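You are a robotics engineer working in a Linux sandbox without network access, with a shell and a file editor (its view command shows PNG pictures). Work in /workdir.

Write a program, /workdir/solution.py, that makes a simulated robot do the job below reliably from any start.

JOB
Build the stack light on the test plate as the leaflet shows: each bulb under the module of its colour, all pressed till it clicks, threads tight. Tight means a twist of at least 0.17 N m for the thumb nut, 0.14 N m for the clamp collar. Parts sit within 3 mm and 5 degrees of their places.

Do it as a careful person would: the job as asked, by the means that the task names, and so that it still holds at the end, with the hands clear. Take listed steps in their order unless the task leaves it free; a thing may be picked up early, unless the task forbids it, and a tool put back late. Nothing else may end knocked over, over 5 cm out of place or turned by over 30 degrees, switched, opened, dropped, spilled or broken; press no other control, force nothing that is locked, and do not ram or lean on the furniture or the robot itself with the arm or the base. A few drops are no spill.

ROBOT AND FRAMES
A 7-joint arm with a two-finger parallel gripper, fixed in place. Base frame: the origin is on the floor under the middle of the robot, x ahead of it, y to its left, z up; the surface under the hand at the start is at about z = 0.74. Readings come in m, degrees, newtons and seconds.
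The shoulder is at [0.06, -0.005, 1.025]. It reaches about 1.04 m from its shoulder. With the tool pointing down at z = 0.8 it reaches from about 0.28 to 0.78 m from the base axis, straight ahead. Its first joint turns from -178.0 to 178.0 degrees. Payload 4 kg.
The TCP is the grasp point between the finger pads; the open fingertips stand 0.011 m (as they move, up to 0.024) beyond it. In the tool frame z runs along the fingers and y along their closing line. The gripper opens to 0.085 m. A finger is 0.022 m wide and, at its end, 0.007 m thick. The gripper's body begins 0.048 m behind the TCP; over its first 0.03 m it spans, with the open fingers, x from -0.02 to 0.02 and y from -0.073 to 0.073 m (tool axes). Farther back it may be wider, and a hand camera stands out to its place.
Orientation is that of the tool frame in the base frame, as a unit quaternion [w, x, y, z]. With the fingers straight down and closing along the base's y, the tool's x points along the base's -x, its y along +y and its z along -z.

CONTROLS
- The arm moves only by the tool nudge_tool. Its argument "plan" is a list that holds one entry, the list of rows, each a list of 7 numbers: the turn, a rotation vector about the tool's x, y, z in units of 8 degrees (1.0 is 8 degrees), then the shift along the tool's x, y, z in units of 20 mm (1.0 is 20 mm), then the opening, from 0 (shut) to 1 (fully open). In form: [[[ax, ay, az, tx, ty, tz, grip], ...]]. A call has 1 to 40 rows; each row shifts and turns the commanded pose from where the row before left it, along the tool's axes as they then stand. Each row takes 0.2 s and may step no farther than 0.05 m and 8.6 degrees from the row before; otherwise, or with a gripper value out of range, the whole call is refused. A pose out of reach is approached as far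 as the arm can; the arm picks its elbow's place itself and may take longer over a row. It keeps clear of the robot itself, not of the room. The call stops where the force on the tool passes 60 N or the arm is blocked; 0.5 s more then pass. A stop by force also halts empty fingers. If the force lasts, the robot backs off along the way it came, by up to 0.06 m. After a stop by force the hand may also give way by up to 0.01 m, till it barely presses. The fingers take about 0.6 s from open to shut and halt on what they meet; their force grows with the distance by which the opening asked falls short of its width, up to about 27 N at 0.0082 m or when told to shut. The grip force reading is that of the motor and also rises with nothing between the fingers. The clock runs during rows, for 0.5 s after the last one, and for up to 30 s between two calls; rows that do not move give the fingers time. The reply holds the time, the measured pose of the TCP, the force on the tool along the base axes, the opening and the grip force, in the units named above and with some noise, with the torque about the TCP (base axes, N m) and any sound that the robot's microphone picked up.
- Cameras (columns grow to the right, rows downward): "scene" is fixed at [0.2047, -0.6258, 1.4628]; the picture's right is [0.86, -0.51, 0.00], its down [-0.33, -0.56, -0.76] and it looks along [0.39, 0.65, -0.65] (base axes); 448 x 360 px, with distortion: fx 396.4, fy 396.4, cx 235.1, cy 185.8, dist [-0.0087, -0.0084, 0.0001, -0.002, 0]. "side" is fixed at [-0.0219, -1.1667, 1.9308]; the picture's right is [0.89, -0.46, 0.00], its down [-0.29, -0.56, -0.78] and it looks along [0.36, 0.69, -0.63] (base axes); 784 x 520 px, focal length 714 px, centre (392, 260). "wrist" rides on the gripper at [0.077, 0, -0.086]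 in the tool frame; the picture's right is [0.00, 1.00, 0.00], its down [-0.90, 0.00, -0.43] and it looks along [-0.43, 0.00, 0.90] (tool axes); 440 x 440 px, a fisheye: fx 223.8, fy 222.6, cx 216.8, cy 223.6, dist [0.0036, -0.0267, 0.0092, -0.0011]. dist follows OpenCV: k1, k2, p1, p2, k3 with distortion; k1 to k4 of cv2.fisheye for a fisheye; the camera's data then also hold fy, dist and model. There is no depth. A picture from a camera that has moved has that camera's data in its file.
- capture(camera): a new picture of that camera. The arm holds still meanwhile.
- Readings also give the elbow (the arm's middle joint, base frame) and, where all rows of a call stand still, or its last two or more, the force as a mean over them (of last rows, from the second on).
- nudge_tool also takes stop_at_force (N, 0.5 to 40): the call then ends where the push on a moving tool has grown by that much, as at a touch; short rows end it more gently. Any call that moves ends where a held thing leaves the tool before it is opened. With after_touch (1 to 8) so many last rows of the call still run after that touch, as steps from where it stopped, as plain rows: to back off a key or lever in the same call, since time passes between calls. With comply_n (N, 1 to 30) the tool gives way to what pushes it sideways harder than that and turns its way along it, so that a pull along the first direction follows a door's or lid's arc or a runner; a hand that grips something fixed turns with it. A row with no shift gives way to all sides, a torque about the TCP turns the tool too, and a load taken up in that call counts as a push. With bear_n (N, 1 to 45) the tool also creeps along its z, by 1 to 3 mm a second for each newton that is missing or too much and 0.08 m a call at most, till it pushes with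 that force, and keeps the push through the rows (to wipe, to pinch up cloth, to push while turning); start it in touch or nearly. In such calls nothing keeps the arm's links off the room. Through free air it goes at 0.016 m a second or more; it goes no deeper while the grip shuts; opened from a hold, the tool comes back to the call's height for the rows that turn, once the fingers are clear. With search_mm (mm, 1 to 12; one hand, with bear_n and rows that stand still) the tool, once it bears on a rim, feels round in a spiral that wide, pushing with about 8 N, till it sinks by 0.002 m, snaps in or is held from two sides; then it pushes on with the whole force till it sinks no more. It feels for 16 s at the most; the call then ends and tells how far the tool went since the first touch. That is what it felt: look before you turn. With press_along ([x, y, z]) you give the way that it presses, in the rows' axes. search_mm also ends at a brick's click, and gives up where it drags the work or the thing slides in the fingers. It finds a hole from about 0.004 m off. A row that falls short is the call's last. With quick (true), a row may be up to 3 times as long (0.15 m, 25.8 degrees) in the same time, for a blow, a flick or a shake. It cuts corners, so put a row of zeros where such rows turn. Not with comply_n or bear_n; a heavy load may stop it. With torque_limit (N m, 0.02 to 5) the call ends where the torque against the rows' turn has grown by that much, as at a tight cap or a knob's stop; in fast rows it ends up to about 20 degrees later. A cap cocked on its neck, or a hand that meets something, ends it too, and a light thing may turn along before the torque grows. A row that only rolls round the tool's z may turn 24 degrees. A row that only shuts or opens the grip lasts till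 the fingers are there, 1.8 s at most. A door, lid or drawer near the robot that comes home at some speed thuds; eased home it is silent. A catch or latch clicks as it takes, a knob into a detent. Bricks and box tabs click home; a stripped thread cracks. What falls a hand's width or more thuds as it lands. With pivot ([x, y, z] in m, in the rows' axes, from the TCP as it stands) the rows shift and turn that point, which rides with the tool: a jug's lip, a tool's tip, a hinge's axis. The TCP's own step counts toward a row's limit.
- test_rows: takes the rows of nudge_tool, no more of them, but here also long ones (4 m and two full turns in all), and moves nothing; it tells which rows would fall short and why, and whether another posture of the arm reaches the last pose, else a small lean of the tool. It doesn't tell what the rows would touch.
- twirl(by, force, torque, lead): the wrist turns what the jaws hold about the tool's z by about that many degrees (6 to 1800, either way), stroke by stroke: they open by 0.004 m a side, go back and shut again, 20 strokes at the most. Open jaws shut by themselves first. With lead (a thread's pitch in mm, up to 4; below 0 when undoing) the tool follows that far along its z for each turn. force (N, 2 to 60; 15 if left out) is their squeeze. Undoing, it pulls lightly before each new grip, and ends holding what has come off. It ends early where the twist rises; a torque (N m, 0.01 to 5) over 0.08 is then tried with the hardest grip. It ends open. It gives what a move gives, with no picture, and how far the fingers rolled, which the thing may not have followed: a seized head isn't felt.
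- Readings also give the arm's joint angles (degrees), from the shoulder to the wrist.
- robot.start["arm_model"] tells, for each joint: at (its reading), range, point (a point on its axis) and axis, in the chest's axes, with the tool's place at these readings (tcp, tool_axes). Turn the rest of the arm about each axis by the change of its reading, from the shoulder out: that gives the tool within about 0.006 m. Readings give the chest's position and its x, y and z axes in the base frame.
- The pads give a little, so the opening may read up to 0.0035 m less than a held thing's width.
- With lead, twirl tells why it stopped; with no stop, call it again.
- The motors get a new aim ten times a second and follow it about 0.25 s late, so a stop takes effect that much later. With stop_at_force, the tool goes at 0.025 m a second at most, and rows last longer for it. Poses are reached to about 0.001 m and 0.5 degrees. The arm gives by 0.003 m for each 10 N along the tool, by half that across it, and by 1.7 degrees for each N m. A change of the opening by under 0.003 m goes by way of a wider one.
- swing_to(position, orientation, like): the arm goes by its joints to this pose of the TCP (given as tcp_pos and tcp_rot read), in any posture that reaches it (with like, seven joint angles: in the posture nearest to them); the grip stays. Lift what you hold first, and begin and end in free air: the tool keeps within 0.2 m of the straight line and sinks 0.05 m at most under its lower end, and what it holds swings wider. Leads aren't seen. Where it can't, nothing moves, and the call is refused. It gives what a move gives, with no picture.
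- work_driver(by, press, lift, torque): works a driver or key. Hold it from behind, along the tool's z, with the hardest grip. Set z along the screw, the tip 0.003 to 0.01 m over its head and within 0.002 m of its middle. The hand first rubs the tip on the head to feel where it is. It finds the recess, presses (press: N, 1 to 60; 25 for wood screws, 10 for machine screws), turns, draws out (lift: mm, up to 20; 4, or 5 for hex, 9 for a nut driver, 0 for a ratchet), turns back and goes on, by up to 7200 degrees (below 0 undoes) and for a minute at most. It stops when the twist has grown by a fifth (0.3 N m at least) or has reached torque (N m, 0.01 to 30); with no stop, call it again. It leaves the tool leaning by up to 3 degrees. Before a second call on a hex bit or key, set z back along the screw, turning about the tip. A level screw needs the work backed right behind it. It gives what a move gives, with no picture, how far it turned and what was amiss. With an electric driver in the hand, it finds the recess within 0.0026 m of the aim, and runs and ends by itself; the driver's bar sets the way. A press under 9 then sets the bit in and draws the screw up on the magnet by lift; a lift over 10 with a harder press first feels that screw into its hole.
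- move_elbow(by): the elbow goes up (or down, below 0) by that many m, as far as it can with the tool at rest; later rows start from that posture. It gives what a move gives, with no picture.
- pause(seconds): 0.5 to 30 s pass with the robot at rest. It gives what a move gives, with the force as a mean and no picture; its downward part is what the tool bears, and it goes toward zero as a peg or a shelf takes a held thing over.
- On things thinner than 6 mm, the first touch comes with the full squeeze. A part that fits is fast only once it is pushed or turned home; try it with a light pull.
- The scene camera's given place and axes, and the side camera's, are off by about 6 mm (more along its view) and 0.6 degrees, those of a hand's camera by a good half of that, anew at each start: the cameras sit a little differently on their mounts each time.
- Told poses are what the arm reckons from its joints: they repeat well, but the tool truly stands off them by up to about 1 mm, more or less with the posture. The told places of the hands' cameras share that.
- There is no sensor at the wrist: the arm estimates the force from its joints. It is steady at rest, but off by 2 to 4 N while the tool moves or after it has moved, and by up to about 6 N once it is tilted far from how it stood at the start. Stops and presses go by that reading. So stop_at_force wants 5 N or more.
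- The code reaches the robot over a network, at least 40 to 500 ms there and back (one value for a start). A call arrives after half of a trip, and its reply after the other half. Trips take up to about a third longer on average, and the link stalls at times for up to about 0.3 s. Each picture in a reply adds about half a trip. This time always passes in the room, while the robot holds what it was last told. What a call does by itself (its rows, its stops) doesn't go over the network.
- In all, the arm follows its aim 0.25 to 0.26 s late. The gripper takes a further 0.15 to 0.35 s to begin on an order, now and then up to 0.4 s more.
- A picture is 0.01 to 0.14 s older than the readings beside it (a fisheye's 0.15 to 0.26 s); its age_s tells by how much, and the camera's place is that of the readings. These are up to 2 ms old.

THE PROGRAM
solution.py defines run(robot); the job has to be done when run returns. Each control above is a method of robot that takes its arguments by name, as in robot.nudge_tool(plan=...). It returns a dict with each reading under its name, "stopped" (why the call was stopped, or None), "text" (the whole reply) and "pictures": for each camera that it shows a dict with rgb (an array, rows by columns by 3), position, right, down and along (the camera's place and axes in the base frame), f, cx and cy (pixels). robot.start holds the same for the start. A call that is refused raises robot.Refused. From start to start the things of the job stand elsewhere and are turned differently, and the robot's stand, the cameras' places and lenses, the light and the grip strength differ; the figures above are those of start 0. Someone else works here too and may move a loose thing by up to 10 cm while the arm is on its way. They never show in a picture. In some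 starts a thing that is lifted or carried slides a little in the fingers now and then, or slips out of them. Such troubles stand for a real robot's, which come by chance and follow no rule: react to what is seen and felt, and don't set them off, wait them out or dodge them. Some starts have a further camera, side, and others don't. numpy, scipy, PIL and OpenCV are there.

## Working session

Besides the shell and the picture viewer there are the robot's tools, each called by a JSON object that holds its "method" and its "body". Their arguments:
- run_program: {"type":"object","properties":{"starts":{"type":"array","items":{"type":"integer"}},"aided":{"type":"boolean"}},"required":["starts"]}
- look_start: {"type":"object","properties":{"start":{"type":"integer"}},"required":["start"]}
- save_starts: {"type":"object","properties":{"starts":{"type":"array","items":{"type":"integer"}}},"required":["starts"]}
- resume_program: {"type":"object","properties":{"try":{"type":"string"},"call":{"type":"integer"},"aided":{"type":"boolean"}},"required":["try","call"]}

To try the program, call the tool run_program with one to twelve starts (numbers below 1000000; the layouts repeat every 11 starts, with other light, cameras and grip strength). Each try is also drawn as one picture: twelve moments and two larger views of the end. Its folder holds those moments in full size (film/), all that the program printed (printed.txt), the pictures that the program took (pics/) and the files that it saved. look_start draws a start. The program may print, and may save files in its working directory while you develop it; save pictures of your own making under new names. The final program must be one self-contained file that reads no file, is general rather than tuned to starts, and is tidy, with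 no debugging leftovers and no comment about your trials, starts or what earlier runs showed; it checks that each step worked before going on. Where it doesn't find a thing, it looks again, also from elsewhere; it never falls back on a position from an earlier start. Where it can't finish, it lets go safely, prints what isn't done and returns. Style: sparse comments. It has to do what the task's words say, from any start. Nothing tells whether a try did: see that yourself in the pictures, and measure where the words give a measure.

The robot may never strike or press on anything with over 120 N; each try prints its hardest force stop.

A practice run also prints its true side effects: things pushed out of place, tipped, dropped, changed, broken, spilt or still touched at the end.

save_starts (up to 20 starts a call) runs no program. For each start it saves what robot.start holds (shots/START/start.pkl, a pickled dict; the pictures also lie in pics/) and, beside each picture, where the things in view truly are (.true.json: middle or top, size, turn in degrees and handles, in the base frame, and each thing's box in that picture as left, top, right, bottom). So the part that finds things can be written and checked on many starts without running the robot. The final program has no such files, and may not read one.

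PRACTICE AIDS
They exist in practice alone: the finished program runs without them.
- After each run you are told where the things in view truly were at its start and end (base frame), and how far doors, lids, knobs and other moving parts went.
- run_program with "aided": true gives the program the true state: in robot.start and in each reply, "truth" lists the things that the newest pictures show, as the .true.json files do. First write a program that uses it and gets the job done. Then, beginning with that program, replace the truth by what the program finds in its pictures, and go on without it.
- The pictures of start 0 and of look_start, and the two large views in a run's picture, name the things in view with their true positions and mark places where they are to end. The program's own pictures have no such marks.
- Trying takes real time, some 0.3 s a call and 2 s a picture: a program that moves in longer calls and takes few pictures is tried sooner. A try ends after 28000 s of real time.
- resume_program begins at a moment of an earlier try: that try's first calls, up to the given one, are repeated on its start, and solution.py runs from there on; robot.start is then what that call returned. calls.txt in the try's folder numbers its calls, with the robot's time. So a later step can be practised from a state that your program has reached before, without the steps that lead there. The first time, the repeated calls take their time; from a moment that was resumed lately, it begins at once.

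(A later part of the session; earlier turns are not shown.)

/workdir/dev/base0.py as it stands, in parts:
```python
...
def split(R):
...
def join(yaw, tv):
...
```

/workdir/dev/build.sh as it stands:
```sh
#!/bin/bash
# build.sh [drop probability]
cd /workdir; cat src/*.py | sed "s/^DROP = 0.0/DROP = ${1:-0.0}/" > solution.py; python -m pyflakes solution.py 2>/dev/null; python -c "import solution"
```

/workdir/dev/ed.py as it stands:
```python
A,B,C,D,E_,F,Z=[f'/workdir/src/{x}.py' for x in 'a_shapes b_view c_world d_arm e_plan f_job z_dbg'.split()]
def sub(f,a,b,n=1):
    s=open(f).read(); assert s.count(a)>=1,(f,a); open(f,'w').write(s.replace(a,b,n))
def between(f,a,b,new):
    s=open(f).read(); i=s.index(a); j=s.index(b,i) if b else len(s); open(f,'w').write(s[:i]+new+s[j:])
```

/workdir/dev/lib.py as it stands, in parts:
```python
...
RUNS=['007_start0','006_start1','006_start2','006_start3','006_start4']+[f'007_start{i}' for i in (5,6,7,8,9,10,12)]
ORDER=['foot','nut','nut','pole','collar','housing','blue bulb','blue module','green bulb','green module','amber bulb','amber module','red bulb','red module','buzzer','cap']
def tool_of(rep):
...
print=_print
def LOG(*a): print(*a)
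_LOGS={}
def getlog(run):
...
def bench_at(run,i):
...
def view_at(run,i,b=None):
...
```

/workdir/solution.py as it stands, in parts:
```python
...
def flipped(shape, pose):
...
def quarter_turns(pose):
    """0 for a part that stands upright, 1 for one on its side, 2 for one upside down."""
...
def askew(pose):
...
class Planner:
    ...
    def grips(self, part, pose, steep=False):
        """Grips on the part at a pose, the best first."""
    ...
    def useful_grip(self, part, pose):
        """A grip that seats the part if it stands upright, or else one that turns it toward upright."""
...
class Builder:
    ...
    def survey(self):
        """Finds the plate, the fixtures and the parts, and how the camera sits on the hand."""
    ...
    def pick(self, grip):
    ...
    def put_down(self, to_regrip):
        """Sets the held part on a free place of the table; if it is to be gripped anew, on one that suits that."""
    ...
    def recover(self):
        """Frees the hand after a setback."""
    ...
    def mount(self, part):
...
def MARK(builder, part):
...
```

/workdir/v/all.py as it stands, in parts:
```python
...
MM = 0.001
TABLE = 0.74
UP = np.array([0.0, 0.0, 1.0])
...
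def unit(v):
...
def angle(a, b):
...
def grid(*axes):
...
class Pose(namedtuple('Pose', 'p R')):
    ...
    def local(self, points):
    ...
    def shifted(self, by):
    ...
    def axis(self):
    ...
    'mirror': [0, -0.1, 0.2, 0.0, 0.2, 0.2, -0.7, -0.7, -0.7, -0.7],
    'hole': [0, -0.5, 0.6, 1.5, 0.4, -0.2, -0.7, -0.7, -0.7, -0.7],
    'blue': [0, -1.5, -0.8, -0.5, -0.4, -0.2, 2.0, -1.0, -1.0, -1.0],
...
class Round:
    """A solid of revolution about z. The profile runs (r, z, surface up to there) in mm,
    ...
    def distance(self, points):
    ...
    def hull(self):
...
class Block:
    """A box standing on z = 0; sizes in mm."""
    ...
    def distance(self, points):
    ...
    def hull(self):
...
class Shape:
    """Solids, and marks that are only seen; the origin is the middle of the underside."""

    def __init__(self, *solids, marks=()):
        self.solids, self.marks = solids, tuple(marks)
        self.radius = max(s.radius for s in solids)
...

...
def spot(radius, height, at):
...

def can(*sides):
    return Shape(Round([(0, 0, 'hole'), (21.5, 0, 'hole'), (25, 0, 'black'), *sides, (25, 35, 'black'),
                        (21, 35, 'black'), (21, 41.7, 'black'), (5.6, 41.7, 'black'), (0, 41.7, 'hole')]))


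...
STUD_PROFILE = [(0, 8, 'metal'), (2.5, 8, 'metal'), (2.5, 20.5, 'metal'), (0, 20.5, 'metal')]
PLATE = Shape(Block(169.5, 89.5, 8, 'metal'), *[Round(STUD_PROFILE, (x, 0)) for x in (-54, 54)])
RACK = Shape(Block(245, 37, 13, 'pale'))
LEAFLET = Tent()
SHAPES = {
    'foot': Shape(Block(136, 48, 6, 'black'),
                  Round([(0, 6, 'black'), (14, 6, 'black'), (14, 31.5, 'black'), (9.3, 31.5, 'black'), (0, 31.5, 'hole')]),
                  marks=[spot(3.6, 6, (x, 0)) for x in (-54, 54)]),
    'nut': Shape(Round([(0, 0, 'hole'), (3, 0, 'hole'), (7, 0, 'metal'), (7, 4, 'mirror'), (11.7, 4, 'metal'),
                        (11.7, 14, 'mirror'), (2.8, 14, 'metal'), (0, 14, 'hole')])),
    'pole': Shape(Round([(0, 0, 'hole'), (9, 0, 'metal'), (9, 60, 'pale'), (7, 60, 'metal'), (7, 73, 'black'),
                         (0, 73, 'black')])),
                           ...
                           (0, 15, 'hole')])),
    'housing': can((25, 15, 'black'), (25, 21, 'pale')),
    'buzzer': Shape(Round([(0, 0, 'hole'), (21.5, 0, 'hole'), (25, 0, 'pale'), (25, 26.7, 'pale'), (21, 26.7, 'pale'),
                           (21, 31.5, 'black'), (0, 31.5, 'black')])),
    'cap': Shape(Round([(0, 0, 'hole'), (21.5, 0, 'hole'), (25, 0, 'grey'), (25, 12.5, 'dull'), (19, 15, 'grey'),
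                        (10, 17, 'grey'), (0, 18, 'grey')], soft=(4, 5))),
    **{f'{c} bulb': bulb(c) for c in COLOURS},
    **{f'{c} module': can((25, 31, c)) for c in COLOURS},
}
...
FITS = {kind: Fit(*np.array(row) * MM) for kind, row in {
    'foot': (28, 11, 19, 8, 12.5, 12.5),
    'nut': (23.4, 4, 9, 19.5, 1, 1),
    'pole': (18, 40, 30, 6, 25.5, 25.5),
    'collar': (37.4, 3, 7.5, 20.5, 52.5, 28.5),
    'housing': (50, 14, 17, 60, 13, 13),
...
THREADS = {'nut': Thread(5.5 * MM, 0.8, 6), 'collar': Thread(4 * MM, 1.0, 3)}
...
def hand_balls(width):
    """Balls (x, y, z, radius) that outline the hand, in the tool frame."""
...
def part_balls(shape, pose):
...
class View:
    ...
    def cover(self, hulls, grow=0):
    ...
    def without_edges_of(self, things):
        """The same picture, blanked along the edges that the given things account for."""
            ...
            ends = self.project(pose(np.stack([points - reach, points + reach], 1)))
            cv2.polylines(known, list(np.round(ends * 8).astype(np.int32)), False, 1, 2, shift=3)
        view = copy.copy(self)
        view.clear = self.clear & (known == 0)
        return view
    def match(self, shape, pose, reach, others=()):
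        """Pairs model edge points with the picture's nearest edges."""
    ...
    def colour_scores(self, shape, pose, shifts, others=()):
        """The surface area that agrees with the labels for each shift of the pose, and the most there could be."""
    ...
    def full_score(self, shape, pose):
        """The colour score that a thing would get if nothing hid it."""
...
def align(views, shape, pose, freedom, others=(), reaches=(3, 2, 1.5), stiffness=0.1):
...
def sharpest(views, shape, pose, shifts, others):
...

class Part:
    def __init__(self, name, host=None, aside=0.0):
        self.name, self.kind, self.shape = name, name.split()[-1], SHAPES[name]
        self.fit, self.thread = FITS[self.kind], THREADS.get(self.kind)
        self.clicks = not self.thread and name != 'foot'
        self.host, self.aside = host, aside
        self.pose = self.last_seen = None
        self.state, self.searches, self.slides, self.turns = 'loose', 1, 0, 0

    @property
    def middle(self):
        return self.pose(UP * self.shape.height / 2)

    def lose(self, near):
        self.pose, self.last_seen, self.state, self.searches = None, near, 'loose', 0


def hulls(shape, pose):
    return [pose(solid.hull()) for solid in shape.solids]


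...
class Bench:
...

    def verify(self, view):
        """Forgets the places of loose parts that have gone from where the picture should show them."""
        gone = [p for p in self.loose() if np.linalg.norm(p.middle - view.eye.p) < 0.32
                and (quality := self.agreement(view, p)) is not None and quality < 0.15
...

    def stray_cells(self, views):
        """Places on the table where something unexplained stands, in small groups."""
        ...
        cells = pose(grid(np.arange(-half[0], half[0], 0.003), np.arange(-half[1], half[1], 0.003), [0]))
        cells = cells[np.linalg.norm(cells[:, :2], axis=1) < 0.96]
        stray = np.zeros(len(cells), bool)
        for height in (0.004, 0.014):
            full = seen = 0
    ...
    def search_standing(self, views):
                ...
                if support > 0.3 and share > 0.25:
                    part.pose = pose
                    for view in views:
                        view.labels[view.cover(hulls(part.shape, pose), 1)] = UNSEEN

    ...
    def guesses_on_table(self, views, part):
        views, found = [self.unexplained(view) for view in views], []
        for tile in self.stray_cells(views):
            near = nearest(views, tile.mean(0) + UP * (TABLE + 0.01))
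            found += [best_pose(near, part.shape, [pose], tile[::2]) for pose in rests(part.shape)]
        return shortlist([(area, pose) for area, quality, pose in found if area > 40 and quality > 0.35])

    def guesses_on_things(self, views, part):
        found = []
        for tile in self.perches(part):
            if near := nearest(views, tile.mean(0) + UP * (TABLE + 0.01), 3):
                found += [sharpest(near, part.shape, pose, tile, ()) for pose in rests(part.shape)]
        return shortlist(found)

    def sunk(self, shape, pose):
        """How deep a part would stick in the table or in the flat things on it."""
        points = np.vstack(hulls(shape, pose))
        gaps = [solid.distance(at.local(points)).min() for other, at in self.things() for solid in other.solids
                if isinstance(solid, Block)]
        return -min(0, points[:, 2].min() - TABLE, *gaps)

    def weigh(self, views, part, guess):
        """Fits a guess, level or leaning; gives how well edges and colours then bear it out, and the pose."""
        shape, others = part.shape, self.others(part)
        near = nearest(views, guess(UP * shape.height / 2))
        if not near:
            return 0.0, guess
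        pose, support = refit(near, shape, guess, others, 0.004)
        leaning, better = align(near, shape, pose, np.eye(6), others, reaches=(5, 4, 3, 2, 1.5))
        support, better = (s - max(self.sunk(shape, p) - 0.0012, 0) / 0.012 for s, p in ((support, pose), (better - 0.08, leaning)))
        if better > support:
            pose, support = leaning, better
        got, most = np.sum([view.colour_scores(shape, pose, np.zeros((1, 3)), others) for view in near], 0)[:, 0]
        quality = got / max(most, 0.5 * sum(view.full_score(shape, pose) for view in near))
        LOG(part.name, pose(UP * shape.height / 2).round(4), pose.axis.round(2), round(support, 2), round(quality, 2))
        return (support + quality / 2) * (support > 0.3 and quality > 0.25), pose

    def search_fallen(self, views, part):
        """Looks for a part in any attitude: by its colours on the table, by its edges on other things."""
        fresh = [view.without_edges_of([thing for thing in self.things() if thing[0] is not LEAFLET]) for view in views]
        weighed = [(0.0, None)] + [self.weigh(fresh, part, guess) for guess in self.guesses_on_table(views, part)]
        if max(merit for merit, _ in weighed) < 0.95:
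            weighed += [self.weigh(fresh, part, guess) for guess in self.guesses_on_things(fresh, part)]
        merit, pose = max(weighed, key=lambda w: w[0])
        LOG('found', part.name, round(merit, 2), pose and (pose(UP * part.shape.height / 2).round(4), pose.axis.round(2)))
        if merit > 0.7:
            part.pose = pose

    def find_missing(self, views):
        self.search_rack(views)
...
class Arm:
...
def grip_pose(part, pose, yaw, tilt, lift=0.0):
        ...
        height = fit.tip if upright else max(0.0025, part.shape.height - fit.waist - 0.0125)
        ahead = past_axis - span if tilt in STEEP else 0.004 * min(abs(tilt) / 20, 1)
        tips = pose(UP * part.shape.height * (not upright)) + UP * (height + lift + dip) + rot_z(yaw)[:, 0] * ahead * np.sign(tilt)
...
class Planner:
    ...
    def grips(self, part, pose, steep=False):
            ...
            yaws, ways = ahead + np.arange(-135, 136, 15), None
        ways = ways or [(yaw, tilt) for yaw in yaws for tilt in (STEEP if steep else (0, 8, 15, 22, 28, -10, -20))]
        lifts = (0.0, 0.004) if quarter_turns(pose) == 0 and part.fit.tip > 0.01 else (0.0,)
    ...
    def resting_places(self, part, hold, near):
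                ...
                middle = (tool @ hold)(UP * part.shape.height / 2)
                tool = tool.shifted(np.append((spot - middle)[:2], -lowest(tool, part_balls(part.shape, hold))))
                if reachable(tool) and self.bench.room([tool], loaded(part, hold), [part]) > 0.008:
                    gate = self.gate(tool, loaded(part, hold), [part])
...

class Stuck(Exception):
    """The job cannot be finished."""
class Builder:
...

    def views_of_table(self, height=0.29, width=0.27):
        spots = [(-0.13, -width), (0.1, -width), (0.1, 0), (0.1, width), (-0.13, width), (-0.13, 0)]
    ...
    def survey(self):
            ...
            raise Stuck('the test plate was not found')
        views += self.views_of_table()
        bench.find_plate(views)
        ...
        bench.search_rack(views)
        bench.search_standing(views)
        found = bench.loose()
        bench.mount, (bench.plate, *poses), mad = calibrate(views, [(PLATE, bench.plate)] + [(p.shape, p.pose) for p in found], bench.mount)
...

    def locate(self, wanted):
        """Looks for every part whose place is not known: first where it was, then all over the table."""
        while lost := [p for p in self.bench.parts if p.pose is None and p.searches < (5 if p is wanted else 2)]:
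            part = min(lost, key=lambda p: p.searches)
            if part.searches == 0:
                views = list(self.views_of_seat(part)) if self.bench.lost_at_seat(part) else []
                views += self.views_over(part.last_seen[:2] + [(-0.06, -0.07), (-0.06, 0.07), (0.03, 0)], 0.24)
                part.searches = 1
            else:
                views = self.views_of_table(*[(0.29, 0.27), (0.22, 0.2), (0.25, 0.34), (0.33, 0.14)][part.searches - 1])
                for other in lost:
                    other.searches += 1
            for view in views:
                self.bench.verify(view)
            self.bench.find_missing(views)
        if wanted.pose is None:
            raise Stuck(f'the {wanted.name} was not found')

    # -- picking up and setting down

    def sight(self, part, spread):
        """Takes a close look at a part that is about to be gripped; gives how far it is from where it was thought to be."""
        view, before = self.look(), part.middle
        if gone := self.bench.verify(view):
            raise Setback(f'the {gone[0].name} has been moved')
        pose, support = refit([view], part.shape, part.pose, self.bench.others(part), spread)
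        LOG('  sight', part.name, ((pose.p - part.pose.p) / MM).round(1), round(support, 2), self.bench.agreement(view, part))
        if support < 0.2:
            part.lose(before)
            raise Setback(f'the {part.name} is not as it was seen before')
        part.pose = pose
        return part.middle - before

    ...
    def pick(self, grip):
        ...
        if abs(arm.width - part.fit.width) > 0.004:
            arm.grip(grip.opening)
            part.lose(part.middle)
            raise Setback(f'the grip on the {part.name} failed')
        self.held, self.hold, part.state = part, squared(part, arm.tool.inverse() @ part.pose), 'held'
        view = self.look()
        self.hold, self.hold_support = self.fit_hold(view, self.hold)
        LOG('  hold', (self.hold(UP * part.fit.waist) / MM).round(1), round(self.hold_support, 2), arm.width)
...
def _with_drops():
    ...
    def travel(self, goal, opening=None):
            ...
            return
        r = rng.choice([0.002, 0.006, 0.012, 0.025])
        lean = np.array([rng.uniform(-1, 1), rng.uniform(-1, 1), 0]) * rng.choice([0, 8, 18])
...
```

View /workdir/v/a.png

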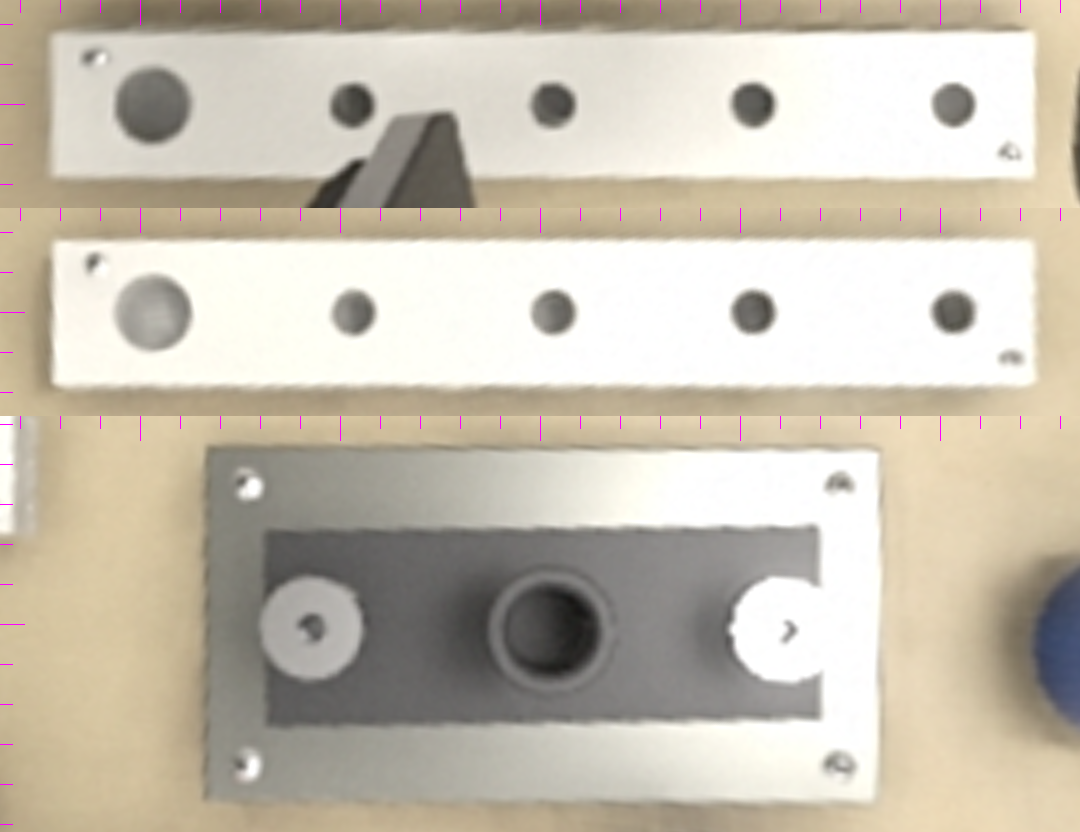

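```bash
cd /workdir; python - <<'E'
exec(open('dev/ed.py').read())
# models
sub(A,'''    def __init__(self, *solids, marks=()):
        self.solids, self.marks = solids, tuple(marks)''','''    def __init__(self, *solids, marks=(), clutter=()):
        self.solids, self.marks, self.clutter = solids, tuple(marks), clutter''')
sub(A,'"""Solids, and marks that are only seen; the origin is the middle of the underside."""','"""Solids, marks that are only seen, and spots with screws or holes; the origin is the middle of the underside."""')
sub(A,'''for x in (-54, 54)])
RACK = Shape(Block(245, 37, 13, 'pale'))''','''for x in (-54, 54)],
              clutter=[spot(4, 8, at) for at in grid([-74, 74], [-35, 35])])
RACK = Shape(Block(245, 37, 13, 'pale'),
             clutter=[spot(9, 13, (x, 0)) for x in range(-98, 99, 49)] + [spot(7, 13, (x, x / 10)) for x in (-114, 114)])''')
sub(A,'''def can(*sides):
    return Shape(Round([(0, 0, 'hole'), (21.5, 0, 'hole'), (25, 0, 'black'), *sides,''','''def can(*lower):
    return Shape(Round([(0, 0, 'hole'), *lower,''')
sub(A,"can((25, 15, 'black'), (25, 21, 'pale'))","can((9, 0, 'hole'), (25, 0, 'black'), (25, 15, 'black'), (25, 21, 'pale'))")
sub(A,"can((25, 31, c))","can((21.5, 0, 'inside'), (25, 0, c), (25, 31, c))")
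sub(A,"    'hole': [0,","    'inside': [0, -1.0, 0.3, 0.5, 0.5, 0.2, 0.5, 0.5, 0.5, 0.5],\n    'hole': [0,")
sub(A,"'buzzer': Shape(Round([(0, 0, 'hole'), (21.5, 0, 'hole'),","'buzzer': Shape(Round([(0, 0, 'pale'), (21.5, 0, 'pale'),")
sub(A,"'cap': Shape(Round([(0, 0, 'hole'), (21.5, 0, 'hole'),","'cap': Shape(Round([(0, 0, 'grey'), (21.5, 0, 'grey'),")
sub(A,"(9, 60, 'pale')","(9, 60, 'mirror')")
sub(B,'''            cv2.polylines(known, list(np.round(ends * 8).astype(np.int32)), False, 1, 2, shift=3)
''','''            cv2.polylines(known, list(np.round(ends * 8).astype(np.int32)), False, 1, 2, shift=3)
            known |= self.cover([pose(patch.hull()) for patch in shape.clutter], 1)
''')
# search
between(C,'class Part:','def hulls(','''class Part:
    def __init__(self, name, host=None, aside=0.0):
        self.name, self.kind, self.shape = name, name.split()[-1], SHAPES[name]
        self.fit, self.thread = FITS[self.kind], THREADS.get(self.kind)
        self.clicks = not self.thread and name != 'foot'
        self.host, self.aside = host, aside
        self.pose = self.last_seen = self.lead = None
        self.state, self.sweeps, self.followed = 'loose', 0, []
        self.slides = self.mistaken = self.turns = 0

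    @property
    def middle(self):
        return self.pose(UP * self.shape.height / 2)

    def lose(self, near):
        self.pose, self.state, self.sweeps, self.followed = None, 'loose', 0, []
        self.last_seen = self.lead = near


''')
sub(C,'def stray_cells(self, views):','def stray_cells(self, views, heights=(0.004, 0.014)):')
sub(C,'for height in (0.004, 0.014):','for height in heights:')
sub(C,'axis=1) < 0.96]','axis=1) < 1.0]')
sub(C,'''        for tile in self.stray_cells(views):
''','''        for tile in self.stray_cells(views, (0.004, 0.014, part.shape.height - 0.006)):
''')
sub(C,'if area > 40 and quality > 0.35])','if area > 30 and quality > 0.3])')
between(C,'    def guesses_on_things','    def find_missing','''    def guesses_on_things(self, views, part):
        found = []
        for tile in self.perches(part):
            near = nearest(views, tile.mean(0) + UP * (TABLE + 0.01), 3)
            for pose in rests(part.shape) if len(near) > 1 else ():
                score, pose = sharpest(near, part.shape, pose, tile, ())
                found.append((score + best_pose(near, part.shape, [pose], np.zeros((1, 3)))[1] / 2, pose))
        return shortlist(found)

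    def misfit(self, shape, pose):
        """How deep a part would stick in the table or in the flat things on it, or how far it would float."""
        points = part_balls(shape, pose)[:, :3]
        gaps = [(solid.distance(at.local(points)).min(), isinstance(solid, Block))
                for other, at in self.things() for solid in other.solids] + [(points[:, 2].min() - TABLE, True)]
        return max(min(gap for gap, _ in gaps), -min(gap for gap, flat in gaps if flat))

    def weigh(self, views, part, guess):
        """Fits a guess, level or leaning; gives how well edges and colours then bear it out, and the pose."""
        shape, others = part.shape, self.others(part)
        near = nearest(views, guess(UP * shape.height / 2))
        if len(near) < 2:
            return 0.0, guess
        pose, support = refit(near, shape, guess, others, 0.004)
        leaning, better = align(near, shape, pose, np.eye(6), others, reaches=(5, 4, 3, 2, 1.5))
        support, better = (s - max(self.misfit(shape, p) - 0.0015, 0) / 0.012 for s, p in ((support, pose), (better - 0.08, leaning)))
        if better > support:
            pose, support = leaning, better
        got, most = np.sum([view.colour_scores(shape, pose, np.zeros((1, 3)), others) for view in near], 0)[:, 0]
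        quality = got / max(most, 0.5 * sum(view.full_score(shape, pose) for view in near))
        LOG(part.name, pose(UP * shape.height / 2).round(4), pose.axis.round(2), round(support, 2), round(quality, 2))
        return support + quality / 2, pose

    def search_fallen(self, views, part):
        """Looks for a part in any attitude: by its colours on the table, by its edges on other things.
        What is far off or unclear becomes a lead for a closer look."""
        fresh = [view.without_edges_of([thing for thing in self.things() if thing[0] is not LEAFLET]) for view in views]
        weighed = [(0.0, None)] + [self.weigh(fresh, part, guess) for guess in self.guesses_on_table(views, part)]
        if max(merit for merit, _ in weighed) < 0.9:
            perched = [self.weigh(fresh, part, guess) for guess in self.guesses_on_things(fresh, part)]
            weighed += [(merit - 0.15, pose) for merit, pose in perched]
        merit, pose = max(weighed, key=lambda w: w[0])
        LOG('found', part.name, round(merit, 2), pose and (pose(UP * part.shape.height / 2).round(4), pose.axis.round(2)))
        if merit < 0.45:
            return
        middle = pose(UP * part.shape.height / 2)
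        seen_close = sum(np.linalg.norm(view.eye.p - middle) < 0.33 for view in nearest(views, middle)) > 1
        if seen_close and merit > 0.72 + 0.05 * part.mistaken:
            part.pose, part.lead = pose, None
        elif part.lead is None and all(np.linalg.norm((middle - place)[:2]) > 0.04 for place in part.followed):
            part.lead = middle

''')
sub(C,'''    def verify(self, view):
        """Forgets the places of loose parts that have gone from where the picture should show them."""
        gone = [p for p in self.loose() if np''','''    def verify(self, view, without=None):
        """Forgets the places of loose parts that have gone from where the picture should show them."""
        gone = [p for p in self.loose() if p is not without and np''')
sub(F,'''        bench.search_standing(views)
        found =''','''        bench.search_standing(views)
        found =''')
sub(F,'''            part.pose = pose
        LOG('survey',''','''            part.pose = pose
        bench.find_missing([bench.prepare(view) for view in views])
        LOG('survey',''')
between(F,'    def locate(','        if wanted.pose is None','''    def locate(self, wanted):
        """Looks for every part whose place is not known: where there is a lead to it, then all over the table."""
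        def worth_seeking(p):
            return p.pose is None and (p.lead is not None or p.sweeps < (len(SWEEPS) if p is wanted else 1))

        while lost := list(filter(worth_seeking, self.bench.parts)):
            part = min(lost, key=lambda p: (p.lead is None, p.sweeps))
            if part.lead is not None:
                views = list(self.views_of_seat(part)) if self.bench.lost_at_seat(part) and not part.followed else []
                views += self.views_over(part.lead[:2] + [(-0.06, -0.07), (-0.06, 0.07), (0.03, 0)], 0.24)
                part.followed.append(part.lead)
                part.lead = None
            else:
                views = self.views_of_table(*SWEEPS[part.sweeps])
                for other in lost:
                    other.sweeps += 1
            for view in views:
                self.bench.verify(view)
            self.bench.find_missing(views)
''')
sub(F,'def views_of_table(self, height=0.29, width=0.27):','def views_of_table(self, height, width):')
sub(F,'views += self.views_of_table()','views += self.views_of_table(*SWEEPS[0])')
sub(F,'class Stuck(Exception):','''SWEEPS = ((0.29, 0.27), (0.22, 0.2), (0.25, 0.34), (0.33, 0.14))


class Stuck(Exception):''')
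between(F,'        view, before = self.look(), part.middle','        part.pose = pose\n        return part.middle','''        view, before = self.look(), part.middle
        pose, support = refit([view], part.shape, part.pose, self.bench.others(part), spread)
        LOG('  sight', part.name, ((pose.p - part.pose.p) / MM).round(1), round(support, 2), self.bench.agreement(view, part))
        if gone := self.bench.verify(view, part if support > 0.35 else None):
            raise Setback(f'the {gone[0].name} has been moved')
        if support < 0.2:
            part.lose(before)
            part.mistaken += 1
            raise Setback(f'the {part.name} is not as it was seen before')
''')
sub(F,'''            arm.grip(grip.opening)
            part.lose(part.middle)
''','''            arm.grip(grip.opening)
            part.lose(part.middle)
            part.mistaken += 1
''')
sub(F,'''        view = self.look()
        self.hold, self.hold_support''','''        part.mistaken = 0
        view = self.look()
        self.hold, self.hold_support''')
# grips
sub(E_,'''        ahead = past_axis - span if tilt in STEEP else''','''        if part.shape.height < 0.016:
            past_axis = 0.0135
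        ahead = past_axis - span if tilt in STEEP else''')
sub(E_,'''                tool = tool.shifted(np.append((spot - middle)[:2], -lowest(tool, part_balls(part.shape, hold))))
''','''                low = min(lowest(tool, part_balls(part.shape, hold)), lowest(tool, hand_balls(part.fit.width)) - 0.0016)
                tool = tool.shifted(np.append((spot - middle)[:2], -low))
''')
sub(E_,'(0, 8, 15, 22, 28, -10, -20)','(0, 8, 15, 22, 28, 36, 44, -10, -20)')
sub(Z,'''        r = rng.choice([0.002''','''        if not any(np.linalg.norm((goal.p - self.bench.seat(part).p)[:2]) < 0.03 for _ in 'x'):
            return
        r = rng.choice([0.002''')
E
cat > dev/f1.py <<'E'
"""f1.py RUN[,RUN] [CALL]: reruns the fallen search on the views of each logged search."""
exec(open('dev/lib.py').read())
import re
def case(run,i,name,verbose=False):
    global LOG
    log=getlog(run); b=bench_at(run,i)
    part=next(p for p in b.parts if p.name==name and p.state!='seated'); part.lose(None)
    idx=[]
    for j in range(i,0,-1):
        w=log[j][0]
        if 'tcp_pos' not in log[j][1]:
            if log[j-1][1].get('grip_width',0)<0.08 or len(idx)==6: break
            idx.append(j)
        elif log[j][1]['grip_width']<0.08: break
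    V=[view_at(run,j,b) for j in idx]
    lines=[]; LOG=lambda *a: lines.append(' '.join(map(str,a)))
    for v in V: b.verify(v)
    t=time.time(); b.search_fallen(V,part)
    nums=[float(x) for x in re.findall(r'-?\d+\.\d*',lines[-1])]
    c=[x for v in V for x in v.truth or [] if name.split()[-1] in x['name']]
    if verbose: print('\n'.join(lines[:-1]))
    s=''
    if len(nums)>1 and c:
        p=np.array(nums[1:4]); tr=min(c,key=lambda x:np.linalg.norm(np.array(x['centre'])-p)); e=np.linalg.norm(p-tr['centre'])*1000; a=angle(unit(np.array(nums[4:])),UP)
        s=f"{p.round(3)} tilt {a:.0f}/{tr['tilt']} err {e:.0f}"+(' WRONG' if e>4 or abs(a-tr['tilt'])>10 else '')
    print(run[-7:],i,name,nums[0],'ok' if part.pose else 'lead' if part.lead is not None else '-',s,'%.0fs'%(time.time()-t),flush=True)
    return b,part,V
if __name__=='__main__':
    for run in sys.argv[1].split(','):
        for l in open(f'runs/{run}/dbg.txt'):
            if m:=re.match(r'\[(\d+) .*?\] found (\D*) [\d.]+ ',l):
                if len(sys.argv)<3 or m.group(1) in sys.argv[2].split(','): case(run,int(m.group(1)),m.group(2),len(sys.argv)>3)
        _LOGS.clear()
E
(python dev/f1.py 017_start1; python dev/f1.py 017_start2 62,225,247,308,329,441,455,552,610,622;python dev/f1.py 017_start3 71,87; python dev/f1.py 017_start7 130,139 ) > v/o1.txt 2>&1 &
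(python dev/f1.py 017_start4 38,106,114,122,136,158; python dev/f1.py 017_start5 102,172,191,227,253,299,327; python dev/f1.py 017_start6 71,258,278;  python dev/f1.py 017_start8 253,275,364,399) > v/o2.txt 2>&1; wait; cat v/o1.txt v/o2.txt
```

```text
_start1 42 blue bulb 1.06 ok [ 0.668 -0.01   0.747] tilt 90/90 err 1 2s
_start1 70 foot 1.06 ok [0.517 0.123 0.764] tilt 1/0 err 1 4s
_start1 172 pole 1.04 ok [0.428 0.168 0.749] tilt 91/90 err 1 3s
_start1 190 pole 0.86 ok [0.411 0.138 0.749] tilt 90/90 err 4 25s
_start1 212 pole 0.97 ok [0.387 0.291 0.776] tilt 0/0 err 1 1s
_start1 224 pole 0.93 ok [0.387 0.291 0.776] tilt 0/0 err 2 2s
_start1 237 pole 0.89 ok [0.388 0.291 0.776] tilt 0/0 err 1 37s
_start1 251 pole 0.32 - [ 0.611 -0.257  0.762] tilt 90/0 err 591 WRONG 45s
_start1 267 pole 0.99 lead [0.388 0.291 0.776] tilt 0/0 err 1 3s
_start2 62 nut 1.27 ok [ 0.631 -0.092  0.747] tilt 0/0 err 1 2s
_start2 225 blue bulb 1.04 ok [ 0.584 -0.066  0.747] tilt 90/90 err 1 3s
_start2 247 blue bulb 1.22 ok [ 0.563 -0.112  0.755] tilt 0/0 err 1 1s
_start2 308 green bulb 1.18 ok [0.54  0.092 0.747] tilt 90/90 err 1 3s
_start2 329 green bulb 1.1 ok [0.538 0.015 0.748] tilt 86/90 err 1 2s
_start2 441 red bulb 1.04 ok [0.669 0.063 0.979] tilt 0/0 err 0 24s
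_start2 455 red bulb 0.91 ok [0.645 0.074 0.972] tilt 90/91 err 0 23s
_start2 552 buzzer 1.33 ok [ 0.796 -0.058  0.756] tilt 180/180 err 2 3s
_start2 610 buzzer 1.32 ok [ 0.588 -0.108  0.756] tilt 180/180 err 1 2s
_start2 622 buzzer 1.25 ok [ 0.588 -0.108  0.756] tilt 180/180 err 1 2s
_start3 71 nut 1.05 ok [ 0.594 -0.179  0.747] tilt 180/180 err 1 3s
_start3 87 nut 1.25 ok [ 0.531 -0.121  0.747] tilt 180/180 err 1 2s
_start3 87 amber bulb 1.12 ok [ 0.512 -0.156  0.747] tilt 90/90 err 1 1s
_start7 130 pole 0.34 - [0.562 0.069 0.777] tilt 90/90 err 815 WRONG 37s
_start7 139 pole 0.47 lead [0.554 0.032 0.757] tilt 90/90 err 798 WRONG 19s
_start4 38 foot 1.21 ok [0.368 0.124 0.756] tilt 0/0 err 1 3s
_start4 106 nut 0.39 - [ 0.583 -0.274  0.765] tilt 90/0 err 241 WRONG 13s
_start4 114 nut 0.53 lead [ 0.52  -0.044  0.758] tilt 93/0 err 39 WRONG 8s
_start4 122 nut 0.53 lead [ 0.597 -0.326  0.765] tilt 90/0 err 294 WRONG 14s
_start4 136 nut 0.69 lead [ 0.591 -0.342  0.773] tilt 77/0 err 310 WRONG 11s
_start4 158 nut 0.7 lead [ 0.558 -0.06   0.755] tilt 180/0 err 27 WRONG 9s
_start5 102 nut 1.16 ok [0.571 0.213 0.761] tilt 0/0 err 1 15s
_start5 172 collar 0.82 ok [0.56  0.171 0.805] tilt 16/16 err 2 23s
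_start5 191 collar 1.09 ok [0.439 0.165 0.748] tilt 0/0 err 1 2s
_start5 227 housing 1.0 ok [0.589 0.379 0.761] tilt 0/0 err 2 3s
_start5 253 housing 0.96 ok [0.748 0.17  0.761] tilt 0/0 err 2 5s
_start5 253 blue bulb 0.1 - [0.557 0.228 0.783] tilt 180/0 err 175 WRONG 22s
_start5 299 blue bulb 0.7 lead [0.792 0.578 0.747] tilt 90/90 err 14 WRONG 18s
_start5 327 blue bulb 0.87 lead [0.794 0.576 0.747] tilt 90/90 err 17 WRONG 22s
_start6 71 nut 1.06 ok [0.56  0.117 0.766] tilt 0/0 err 2 16s
_start6 258 green module 1.11 ok [0.576 0.378 0.761] tilt 180/180 err 2 4s
_start6 258 amber module 1.02 lead [0.525 0.416 0.761] tilt 0/0 err 3 3s
_start6 278 green module 1.07 ok [0.43  0.374 0.765] tilt 90/90 err 2 3s
_start8 253 green bulb 1.1 ok [0.421 0.017 0.747] tilt 90/90 err 1 2s
_start8 275 green bulb 1.05 ok [0.467 0.141 0.755] tilt 0/0 err 1 1s
_start8 364 red bulb 0.9 ok [ 0.546 -0.126  0.972] tilt 90/91 err 1 21s
_start8 399 red bulb 0.04 - [ 0.591 -0.38   0.76 ] tilt 90/0 err 272 WRONG 12s
```

```bash
cd /workdir; cat > dev/flip.py <<'E'


def _build(B):
    B.survey()
    groups = [['nut', 'housing', 'cap', 'blue bulb'], ['cap', 'collar', 'buzzer', 'pole'], ['collar', 'red module', 'nut', 'green bulb']]
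    for name in groups[int(B.bench.mount[0] * 1e7) % 3]:
        part = next(p for p in B.bench.parts if p.name == name)
        MARK(B, part)
        try:
            for _ in range(4):
                B.locate(part)
                if quarter_turns(part.pose) == 2:
                    break
                fake = flipped(part.shape, part.pose)
                grip = next(B.plan.grips(part, fake, steep=True), None) or next(B.plan.grips(part, part.pose))
                LOG('invert', name, quarter_turns(part.pose))
                B.pick(grip)
                B.hold = flipped(part.shape, B.hold) if round(math.degrees(math.asin(grip.tool.R[2, 0]))) in STEEP else B.hold
                B.put_down(False)
            for _ in range(7):
                B.locate(part)
                if quarter_turns(part.pose) == 0 and not askew(part.pose):
                    break
                try:
                    grip = B.plan.useful_grip(part, part.pose) or next(B.plan.grips(part, part.pose))
                    LOG('right', name, quarter_turns(part.pose), round(math.degrees(math.asin(grip.tool.R[2, 0]))))
                    B.pick(grip)
                    B.put_down(True)
                except Setback as why:
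                    print(why)
                    B.recover()
        except (Setback, Stuck, StopIteration) as why:
            print('gave up', name, repr(why))
            B.recover()


Builder.build = _build
E
dev/build.sh; cat dev/flip.py >> solution.py; sed -i "s/print('not done: ' + .*/pass/" solution.py; python -c "import solution"
```

```text
(no output)
```

{"method": "run_program", "body": {"starts": [1,2,3,5,6,7], "aided": true}}

```text
start 1: the program ran to its end; ended at 1028 s after 386 calls; force stops 0; side effects: none; picture: runs/018_start1/film.png
truly, at the start (base frame, m): tower foot middle [0.684, -0.121, 0.756], turned 98.0 degrees; thumb nut middle [0.55, -0.019, 0.747], turned 63.0 degrees; thumb nut middle [0.44, 0.07, 0.747], turned -96.0 degrees; tower pole middle [0.598, -0.23, 0.781], turned -90.0 degrees; clamp collar middle [0.525, -0.206, 0.747], turned -8.0 degrees; terminal housing middle [0.525, 0.38, 0.761], turned 84.0 degrees; led bulb middle [0.668, -0.011, 0.747], turned 90.0 degrees; light module middle [0.423, 0.407, 0.761], turned -61.0 degrees; led bulb middle [0.371, -0.138, 0.755], turned -142.0 degrees; light module middle [0.684, 0.235, 0.761], turned -118.0 degrees; led bulb middle [0.671, 0.009, 0.755], turned -144.0 degrees; light module middle [0.442, -0.023, 0.761], turned 138.0 degrees; led bulb middle [0.75, 0.07, 0.755], turned 56.0 degrees; light module middle [0.454, 0.221, 0.761], turned 100.0 degrees; buzzer middle [0.766, 0.321, 0.756], turned 24.0 degrees; top cap middle [0.666, 0.142, 0.749], turned -178.0 degrees
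truly, at the end (base frame, m): tower foot middle [0.684, -0.121, 0.756], turned 98.0 degrees; thumb nut middle [0.55, -0.019, 0.747], turned 63.0 degrees; thumb nut middle [0.44, 0.07, 0.747], turned -96.0 degrees; tower pole middle [0.514, -0.108, 0.777], turned -27.0 degrees; clamp collar middle [0.488, -0.209, 0.747], turned 24.0 degrees; terminal housing middle [0.525, 0.38, 0.761], turned 84.0 degrees; led bulb middle [0.668, -0.011, 0.747], turned 90.0 degrees; light module middle [0.423, 0.407, 0.761], turned -61.0 degrees; led bulb middle [0.371, -0.138, 0.755], turned -142.0 degrees; light module middle [0.684, 0.235, 0.761], turned -118.0 degrees; led bulb middle [0.671, 0.009, 0.755], turned -144.0 degrees; light module middle [0.442, -0.023, 0.761], turned 138.0 degrees; led bulb middle [0.75, 0.07, 0.755], turned 56.0 degrees; light module middle [0.454, 0.221, 0.761], turned 100.0 degrees; buzzer middle [0.587, 0.292, 0.756], turned 63.0 degrees; top cap middle [0.682, 0.131, 0.749], turned 62.0 degrees
real 1349 calls 387

start 2: the program ran to its end; ended at 973 s after 482 calls; force stops 0; side effects: none; picture: runs/018_start2/film.png
truly, at the start (base frame, m): tower foot middle [0.772, 0.048, 0.756], turned -99.0 degrees; thumb nut middle [0.521, 0.001, 0.747], turned -80.0 degrees; thumb nut middle [0.767, -0.077, 0.747], turned 138.0 degrees; tower pole middle [0.698, -0.28, 0.781], turned -90.0 degrees; clamp collar middle [0.74, -0.186, 0.747], turned 91.0 degrees; terminal housing middle [0.722, 0.283, 0.761], turned 55.0 degrees; led bulb middle [0.536, -0.118, 0.755], turned -124.0 degrees; light module middle [0.71, 0.191, 0.761], turned -3.0 degrees; led bulb middle [0.61, -0.167, 0.755], turned 131.0 degrees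; light module middle [0.708, 0.398, 0.761], turned 86.0 degrees; led bulb middle [0.605, -0.038, 0.755], turned 79.0 degrees; light module middle [0.802, 0.257, 0.761], turned -90.0 degrees; led bulb middle [0.856, -0.141, 0.755], turned -11.0 degrees; light module middle [0.543, 0.312, 0.761], turned 41.0 degrees; buzzer middle [0.624, 0.261, 0.756], turned -89.0 degrees; top cap middle [0.496, 0.097, 0.749], turned 5.0 degrees
truly, at the end (base frame, m): tower foot middle [0.772, 0.048, 0.756], turned -99.0 degrees; thumb nut middle [0.521, 0.001, 0.747], turned -80.0 degrees; thumb nut middle [0.767, -0.077, 0.747], turned 138.0 degrees; tower pole middle [0.516, -0.211, 0.777], turned -5.0 degrees; clamp collar middle [0.591, -0.262, 0.747], turned 18.0 degrees; terminal housing middle [0.722, 0.283, 0.761], turned 55.0 degrees; led bulb middle [0.536, -0.118, 0.755], turned -124.0 degrees; light module middle [0.71, 0.191, 0.761], turned -3.0 degrees; led bulb middle [0.61, -0.167, 0.755], turned 131.0 degrees; light module middle [0.708, 0.398, 0.761], turned 86.0 degrees; led bulb middle [0.605, -0.038, 0.755], turned 79.0 degrees; light module middle [0.802, 0.257, 0.761], turned -90.0 degrees; led bulb middle [0.856, -0.141, 0.755], turned -11.0 degrees; light module middle [0.543, 0.312, 0.761], turned 41.0 degrees; buzzer middle [0.617, 0.238, 0.756], turned -135.0 degrees; top cap middle [0.491, 0.113, 0.749], turned -84.0 degrees
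real 1167 calls 483

start 3: the program ran to its end; ended at 1068 s after 416 calls; force stops 0; side effects: none; picture: runs/018_start3/film.png
truly, at the start (base frame, m): tower foot middle [0.718, -0.112, 0.756], turned -99.0 degrees; thumb nut middle [0.576, -0.208, 0.747], turned -77.0 degrees; thumb nut middle [0.758, -0.294, 0.747], turned -91.0 degrees; tower pole middle [0.648, -0.43, 0.781], turned -90.0 degrees; clamp collar middle [0.548, -0.383, 0.747], turned -13.0 degrees; terminal housing middle [0.478, -0.05, 0.761], turned -141.0 degrees; led bulb middle [0.595, -0.395, 0.755], turned 8.0 degrees; light module middle [0.608, 0.251, 0.761], turned 170.0 degrees; led bulb middle [0.583, -0.258, 0.755], turned 33.0 degrees; light module middle [0.811, 0.137, 0.761], turned -18.0 degrees; led bulb middle [0.525, -0.133, 0.755], turned -63.0 degrees; light module middle [0.483, 0.212, 0.761], turned -50.0 degrees; led bulb middle [0.699, -0.223, 0.755], turned -33.0 degrees; light module middle [0.705, 0.064, 0.761], turned 178.0 degrees; buzzer middle [0.719, 0.152, 0.756], turned -110.0 degrees; top cap middle [0.551, 0.095, 0.749], turned -93.0 degrees
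truly, at the end (base frame, m): tower foot middle [0.718, -0.112, 0.756], turned -99.0 degrees; thumb nut middle [0.517, -0.212, 0.752], turned -25.0 degrees; thumb nut middle [0.758, -0.294, 0.747], turned -91.0 degrees; tower pole middle [0.648, -0.43, 0.781], turned -90.0 degrees; clamp collar middle [0.51, -0.359, 0.747], turned -12.0 degrees; terminal housing middle [0.478, -0.05, 0.761], turned -141.0 degrees; led bulb middle [0.595, -0.395, 0.755], turned 8.0 degrees; light module middle [0.608, 0.251, 0.761], turned 170.0 degrees; led bulb middle [0.561, -0.283, 0.755], turned 111.0 degrees; light module middle [0.811, 0.137, 0.761], turned -18.0 degrees; led bulb middle [0.525, -0.133, 0.755], turned -63.0 degrees; light module middle [0.483, 0.212, 0.761], turned -50.0 degrees; led bulb middle [0.699, -0.223, 0.755], turned -33.0 degrees; light module middle [0.686, 0.067, 0.761], turned 122.0 degrees; buzzer middle [0.719, 0.152, 0.756], turned -110.0 degrees; top cap middle [0.551, 0.095, 0.749], turned -93.0 degrees
gave up nut Setback('the grip on the nut failed')
real 1532 calls 417

start 5: the program ran to its end; ended at 893 s after 391 calls; force stops 0; side effects: none; picture: runs/018_start5/film.png
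truly, at the start (base frame, m): tower foot middle [0.697, -0.054, 0.756], turned 134.0 degrees; thumb nut middle [0.428, 0.261, 0.747], turned 71.0 degrees; thumb nut middle [0.408, 0.086, 0.747], turned -50.0 degrees; tower pole middle [0.598, -0.18, 0.781], turned -90.0 degrees; clamp collar middle [0.522, -0.204, 0.747], turned 171.0 degrees; terminal housing middle [0.515, 0.362, 0.761], turned 44.0 degrees; led bulb middle [0.713, 0.134, 0.755], turned 146.0 degrees; light module middle [0.537, 0.52, 0.761], turned -80.0 degrees; led bulb middle [0.659, 0.367, 0.755], turned 47.0 degrees; light module middle [0.323, 0.27, 0.761], turned -165.0 degrees; led bulb middle [0.346, 0.001, 0.755], turned -26.0 degrees; light module middle [0.425, 0.403, 0.761], turned -47.0 degrees; led bulb middle [0.433, -0.109, 0.755], turned 116.0 degrees; light module middle [0.318, 0.424, 0.761], turned 67.0 degrees; buzzer middle [0.657, 0.216, 0.756], turned 40.0 degrees; top cap middle [0.723, 0.348, 0.749], turned -109.0 degrees
truly, at the end (base frame, m): tower foot middle [0.697, -0.054, 0.756], turned 134.0 degrees; thumb nut middle [0.428, 0.261, 0.747], turned 71.0 degrees; thumb nut middle [0.508, 0.055, 0.747], turned 3.0 degrees; tower pole middle [0.598, -0.18, 0.781], turned -90.0 degrees; clamp collar middle [0.522, -0.204, 0.747], turned 171.0 degrees; terminal housing middle [0.535, 0.364, 0.761], turned -43.0 degrees; led bulb middle [0.687, 0.114, 0.755], turned -159.0 degrees; light module middle [0.537, 0.52, 0.761], turned -80.0 degrees; led bulb middle [0.659, 0.367, 0.755], turned 47.0 degrees; light module middle [0.323, 0.27, 0.761], turned -165.0 degrees; led bulb middle [0.346, 0.001, 0.755], turned -26.0 degrees; light module middle [0.425, 0.403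, 0.761], turned -47.0 degrees; led bulb middle [0.433, -0.109, 0.755], turned 116.0 degrees; light module middle [0.318, 0.424, 0.761], turned 67.0 degrees; buzzer middle [0.657, 0.216, 0.756], turned 40.0 degrees; top cap middle [0.609, 0.314, 0.765], turned -15.0 degrees
gave up nut Setback('the grip on the nut failed')
gave up cap Stuck('the cap was not found')
real 1212 calls 392

start 6: the program ran to its end; ended at 1384 s after 484 calls; force stops 0; side effects: none; picture: runs/018_start6/film.png
truly, at the start (base frame, m): tower foot middle [0.799, 0.261, 0.756], turned 31.0 degrees; thumb nut middle [0.731, 0.15, 0.747], turned -25.0 degrees; thumb nut middle [0.516, -0.105, 0.747], turned -73.0 degrees; tower pole middle [0.598, -0.18, 0.781], turned -90.0 degrees; clamp collar middle [0.561, 0.001, 0.747], turned 35.0 degrees; terminal housing middle [0.48, 0.039, 0.761], turned 107.0 degrees; led bulb middle [0.667, 0.044, 0.755], turned -163.0 degrees; light module middle [0.409, 0.404, 0.761], turned -57.0 degrees; led bulb middle [0.628, -0.107, 0.755], turned -32.0 degrees; light module middle [0.732, 0.369, 0.761], turned 130.0 degrees; led bulb middle [0.68, -0.023, 0.755], turned 118.0 degrees; light module middle [0.568, 0.316, 0.761], turned 99.0 degrees; led bulb middle [0.444, 0.274, 0.755], turned -22.0 degrees; light module middle [0.569, 0.465, 0.761], turned 114.0 degrees; buzzer middle [0.413, 0.188, 0.756], turned -113.0 degrees; top cap middle [0.629, 0.186, 0.749], turned 32.0 degrees
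truly, at the end (base frame, m): tower foot middle [0.799, 0.261, 0.756], turned 31.0 degrees; thumb nut middle [0.72, 0.073, 0.752], turned 17.0 degrees; thumb nut middle [0.516, -0.105, 0.747], turned -73.0 degrees; tower pole middle [0.598, -0.18, 0.781], turned -90.0 degrees; clamp collar middle [0.561, 0.001, 0.747], turned 35.0 degrees; terminal housing middle [0.496, 0.038, 0.761], turned 83.0 degrees; led bulb middle [0.694, 0.038, 0.755], turned -167.0 degrees; light module middle [0.409, 0.404, 0.761], turned -57.0 degrees; led bulb middle [0.628, -0.107, 0.755], turned -32.0 degrees; light module middle [0.732, 0.369, 0.761], turned 130.0 degrees; led bulb middle [0.68, -0.023, 0.755], turned 118.0 degrees; light module middle [0.568, 0.316, 0.761], turned 99.0 degrees; led bulb middle [0.444, 0.274, 0.755], turned -22.0 degrees; light module middle [0.569, 0.465, 0.761], turned 114.0 degrees; buzzer middle [0.413, 0.188, 0.756], turned -113.0 degrees; top cap middle [0.67, 0.113, 0.749], turned -72.0 degrees
gave up nut StopIteration()
the fingers met something on their way to the cap
the grip on the cap failed
real 1827 calls 485

start 7: the program ran to its end; ended at 779 s after 355 calls; force stops 0; side effects: none; picture: runs/018_start7/film.png
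truly, at the start (base frame, m): tower foot middle [0.737, 0.274, 0.756], turned 102.0 degrees; thumb nut middle [0.375, 0.085, 0.747], turned -12.0 degrees; thumb nut middle [0.686, 0.049, 0.747], turned 167.0 degrees; tower pole middle [0.598, -0.23, 0.781], turned -90.0 degrees; clamp collar middle [0.45, -0.064, 0.747], turned 12.0 degrees; terminal housing middle [0.479, 0.16, 0.761], turned 2.0 degrees; led bulb middle [0.535, -0.119, 0.755], turned -142.0 degrees; light module middle [0.552, 0.272, 0.761], turned -33.0 degrees; led bulb middle [0.507, -0.029, 0.755], turned 53.0 degrees; light module middle [0.427, 0.271, 0.761], turned 47.0 degrees; led bulb middle [0.473, -0.115, 0.755], turned 175.0 degrees; light module middle [0.598, 0.46, 0.761], turned 176.0 degrees; led bulb middle [0.42, 0.017, 0.755], turned 178.0 degrees; light module middle [0.394, 0.358, 0.761], turned 40.0 degrees; buzzer middle [0.673, 0.118, 0.756], turned -68.0 degrees; top cap middle [0.753, 0.412, 0.749], turned -118.0 degrees
truly, at the end (base frame, m): tower foot middle [0.737, 0.274, 0.756], turned 102.0 degrees; thumb nut middle [0.375, 0.085, 0.747], turned -12.0 degrees; thumb nut middle [0.643, 0.058, 0.752], turned -43.0 degrees; tower pole middle [0.598, -0.23, 0.781], turned -90.0 degrees; clamp collar middle [0.45, -0.064, 0.747], turned 12.0 degrees; terminal housing middle [0.514, 0.39, 0.761], turned -55.0 degrees; led bulb middle [0.513, -0.21, 0.755], turned 121.0 degrees; light module middle [0.552, 0.272, 0.761], turned -33.0 degrees; led bulb middle [0.507, -0.029, 0.755], turned 53.0 degrees; light module middle [0.427, 0.271, 0.761], turned 47.0 degrees; led bulb middle [0.473, -0.115, 0.755], turned 175.0 degrees; light module middle [0.598, 0.46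, 0.761], turned 176.0 degrees; led bulb middle [0.42, 0.017, 0.755], turned 178.0 degrees; light module middle [0.394, 0.358, 0.761], turned 40.0 degrees; buzzer middle [0.673, 0.118, 0.756], turned -68.0 degrees; top cap middle [0.638, 0.266, 0.749], turned 110.0 degrees
gave up nut Setback('the nut is not as it was seen before')
real 1033 calls 356
```

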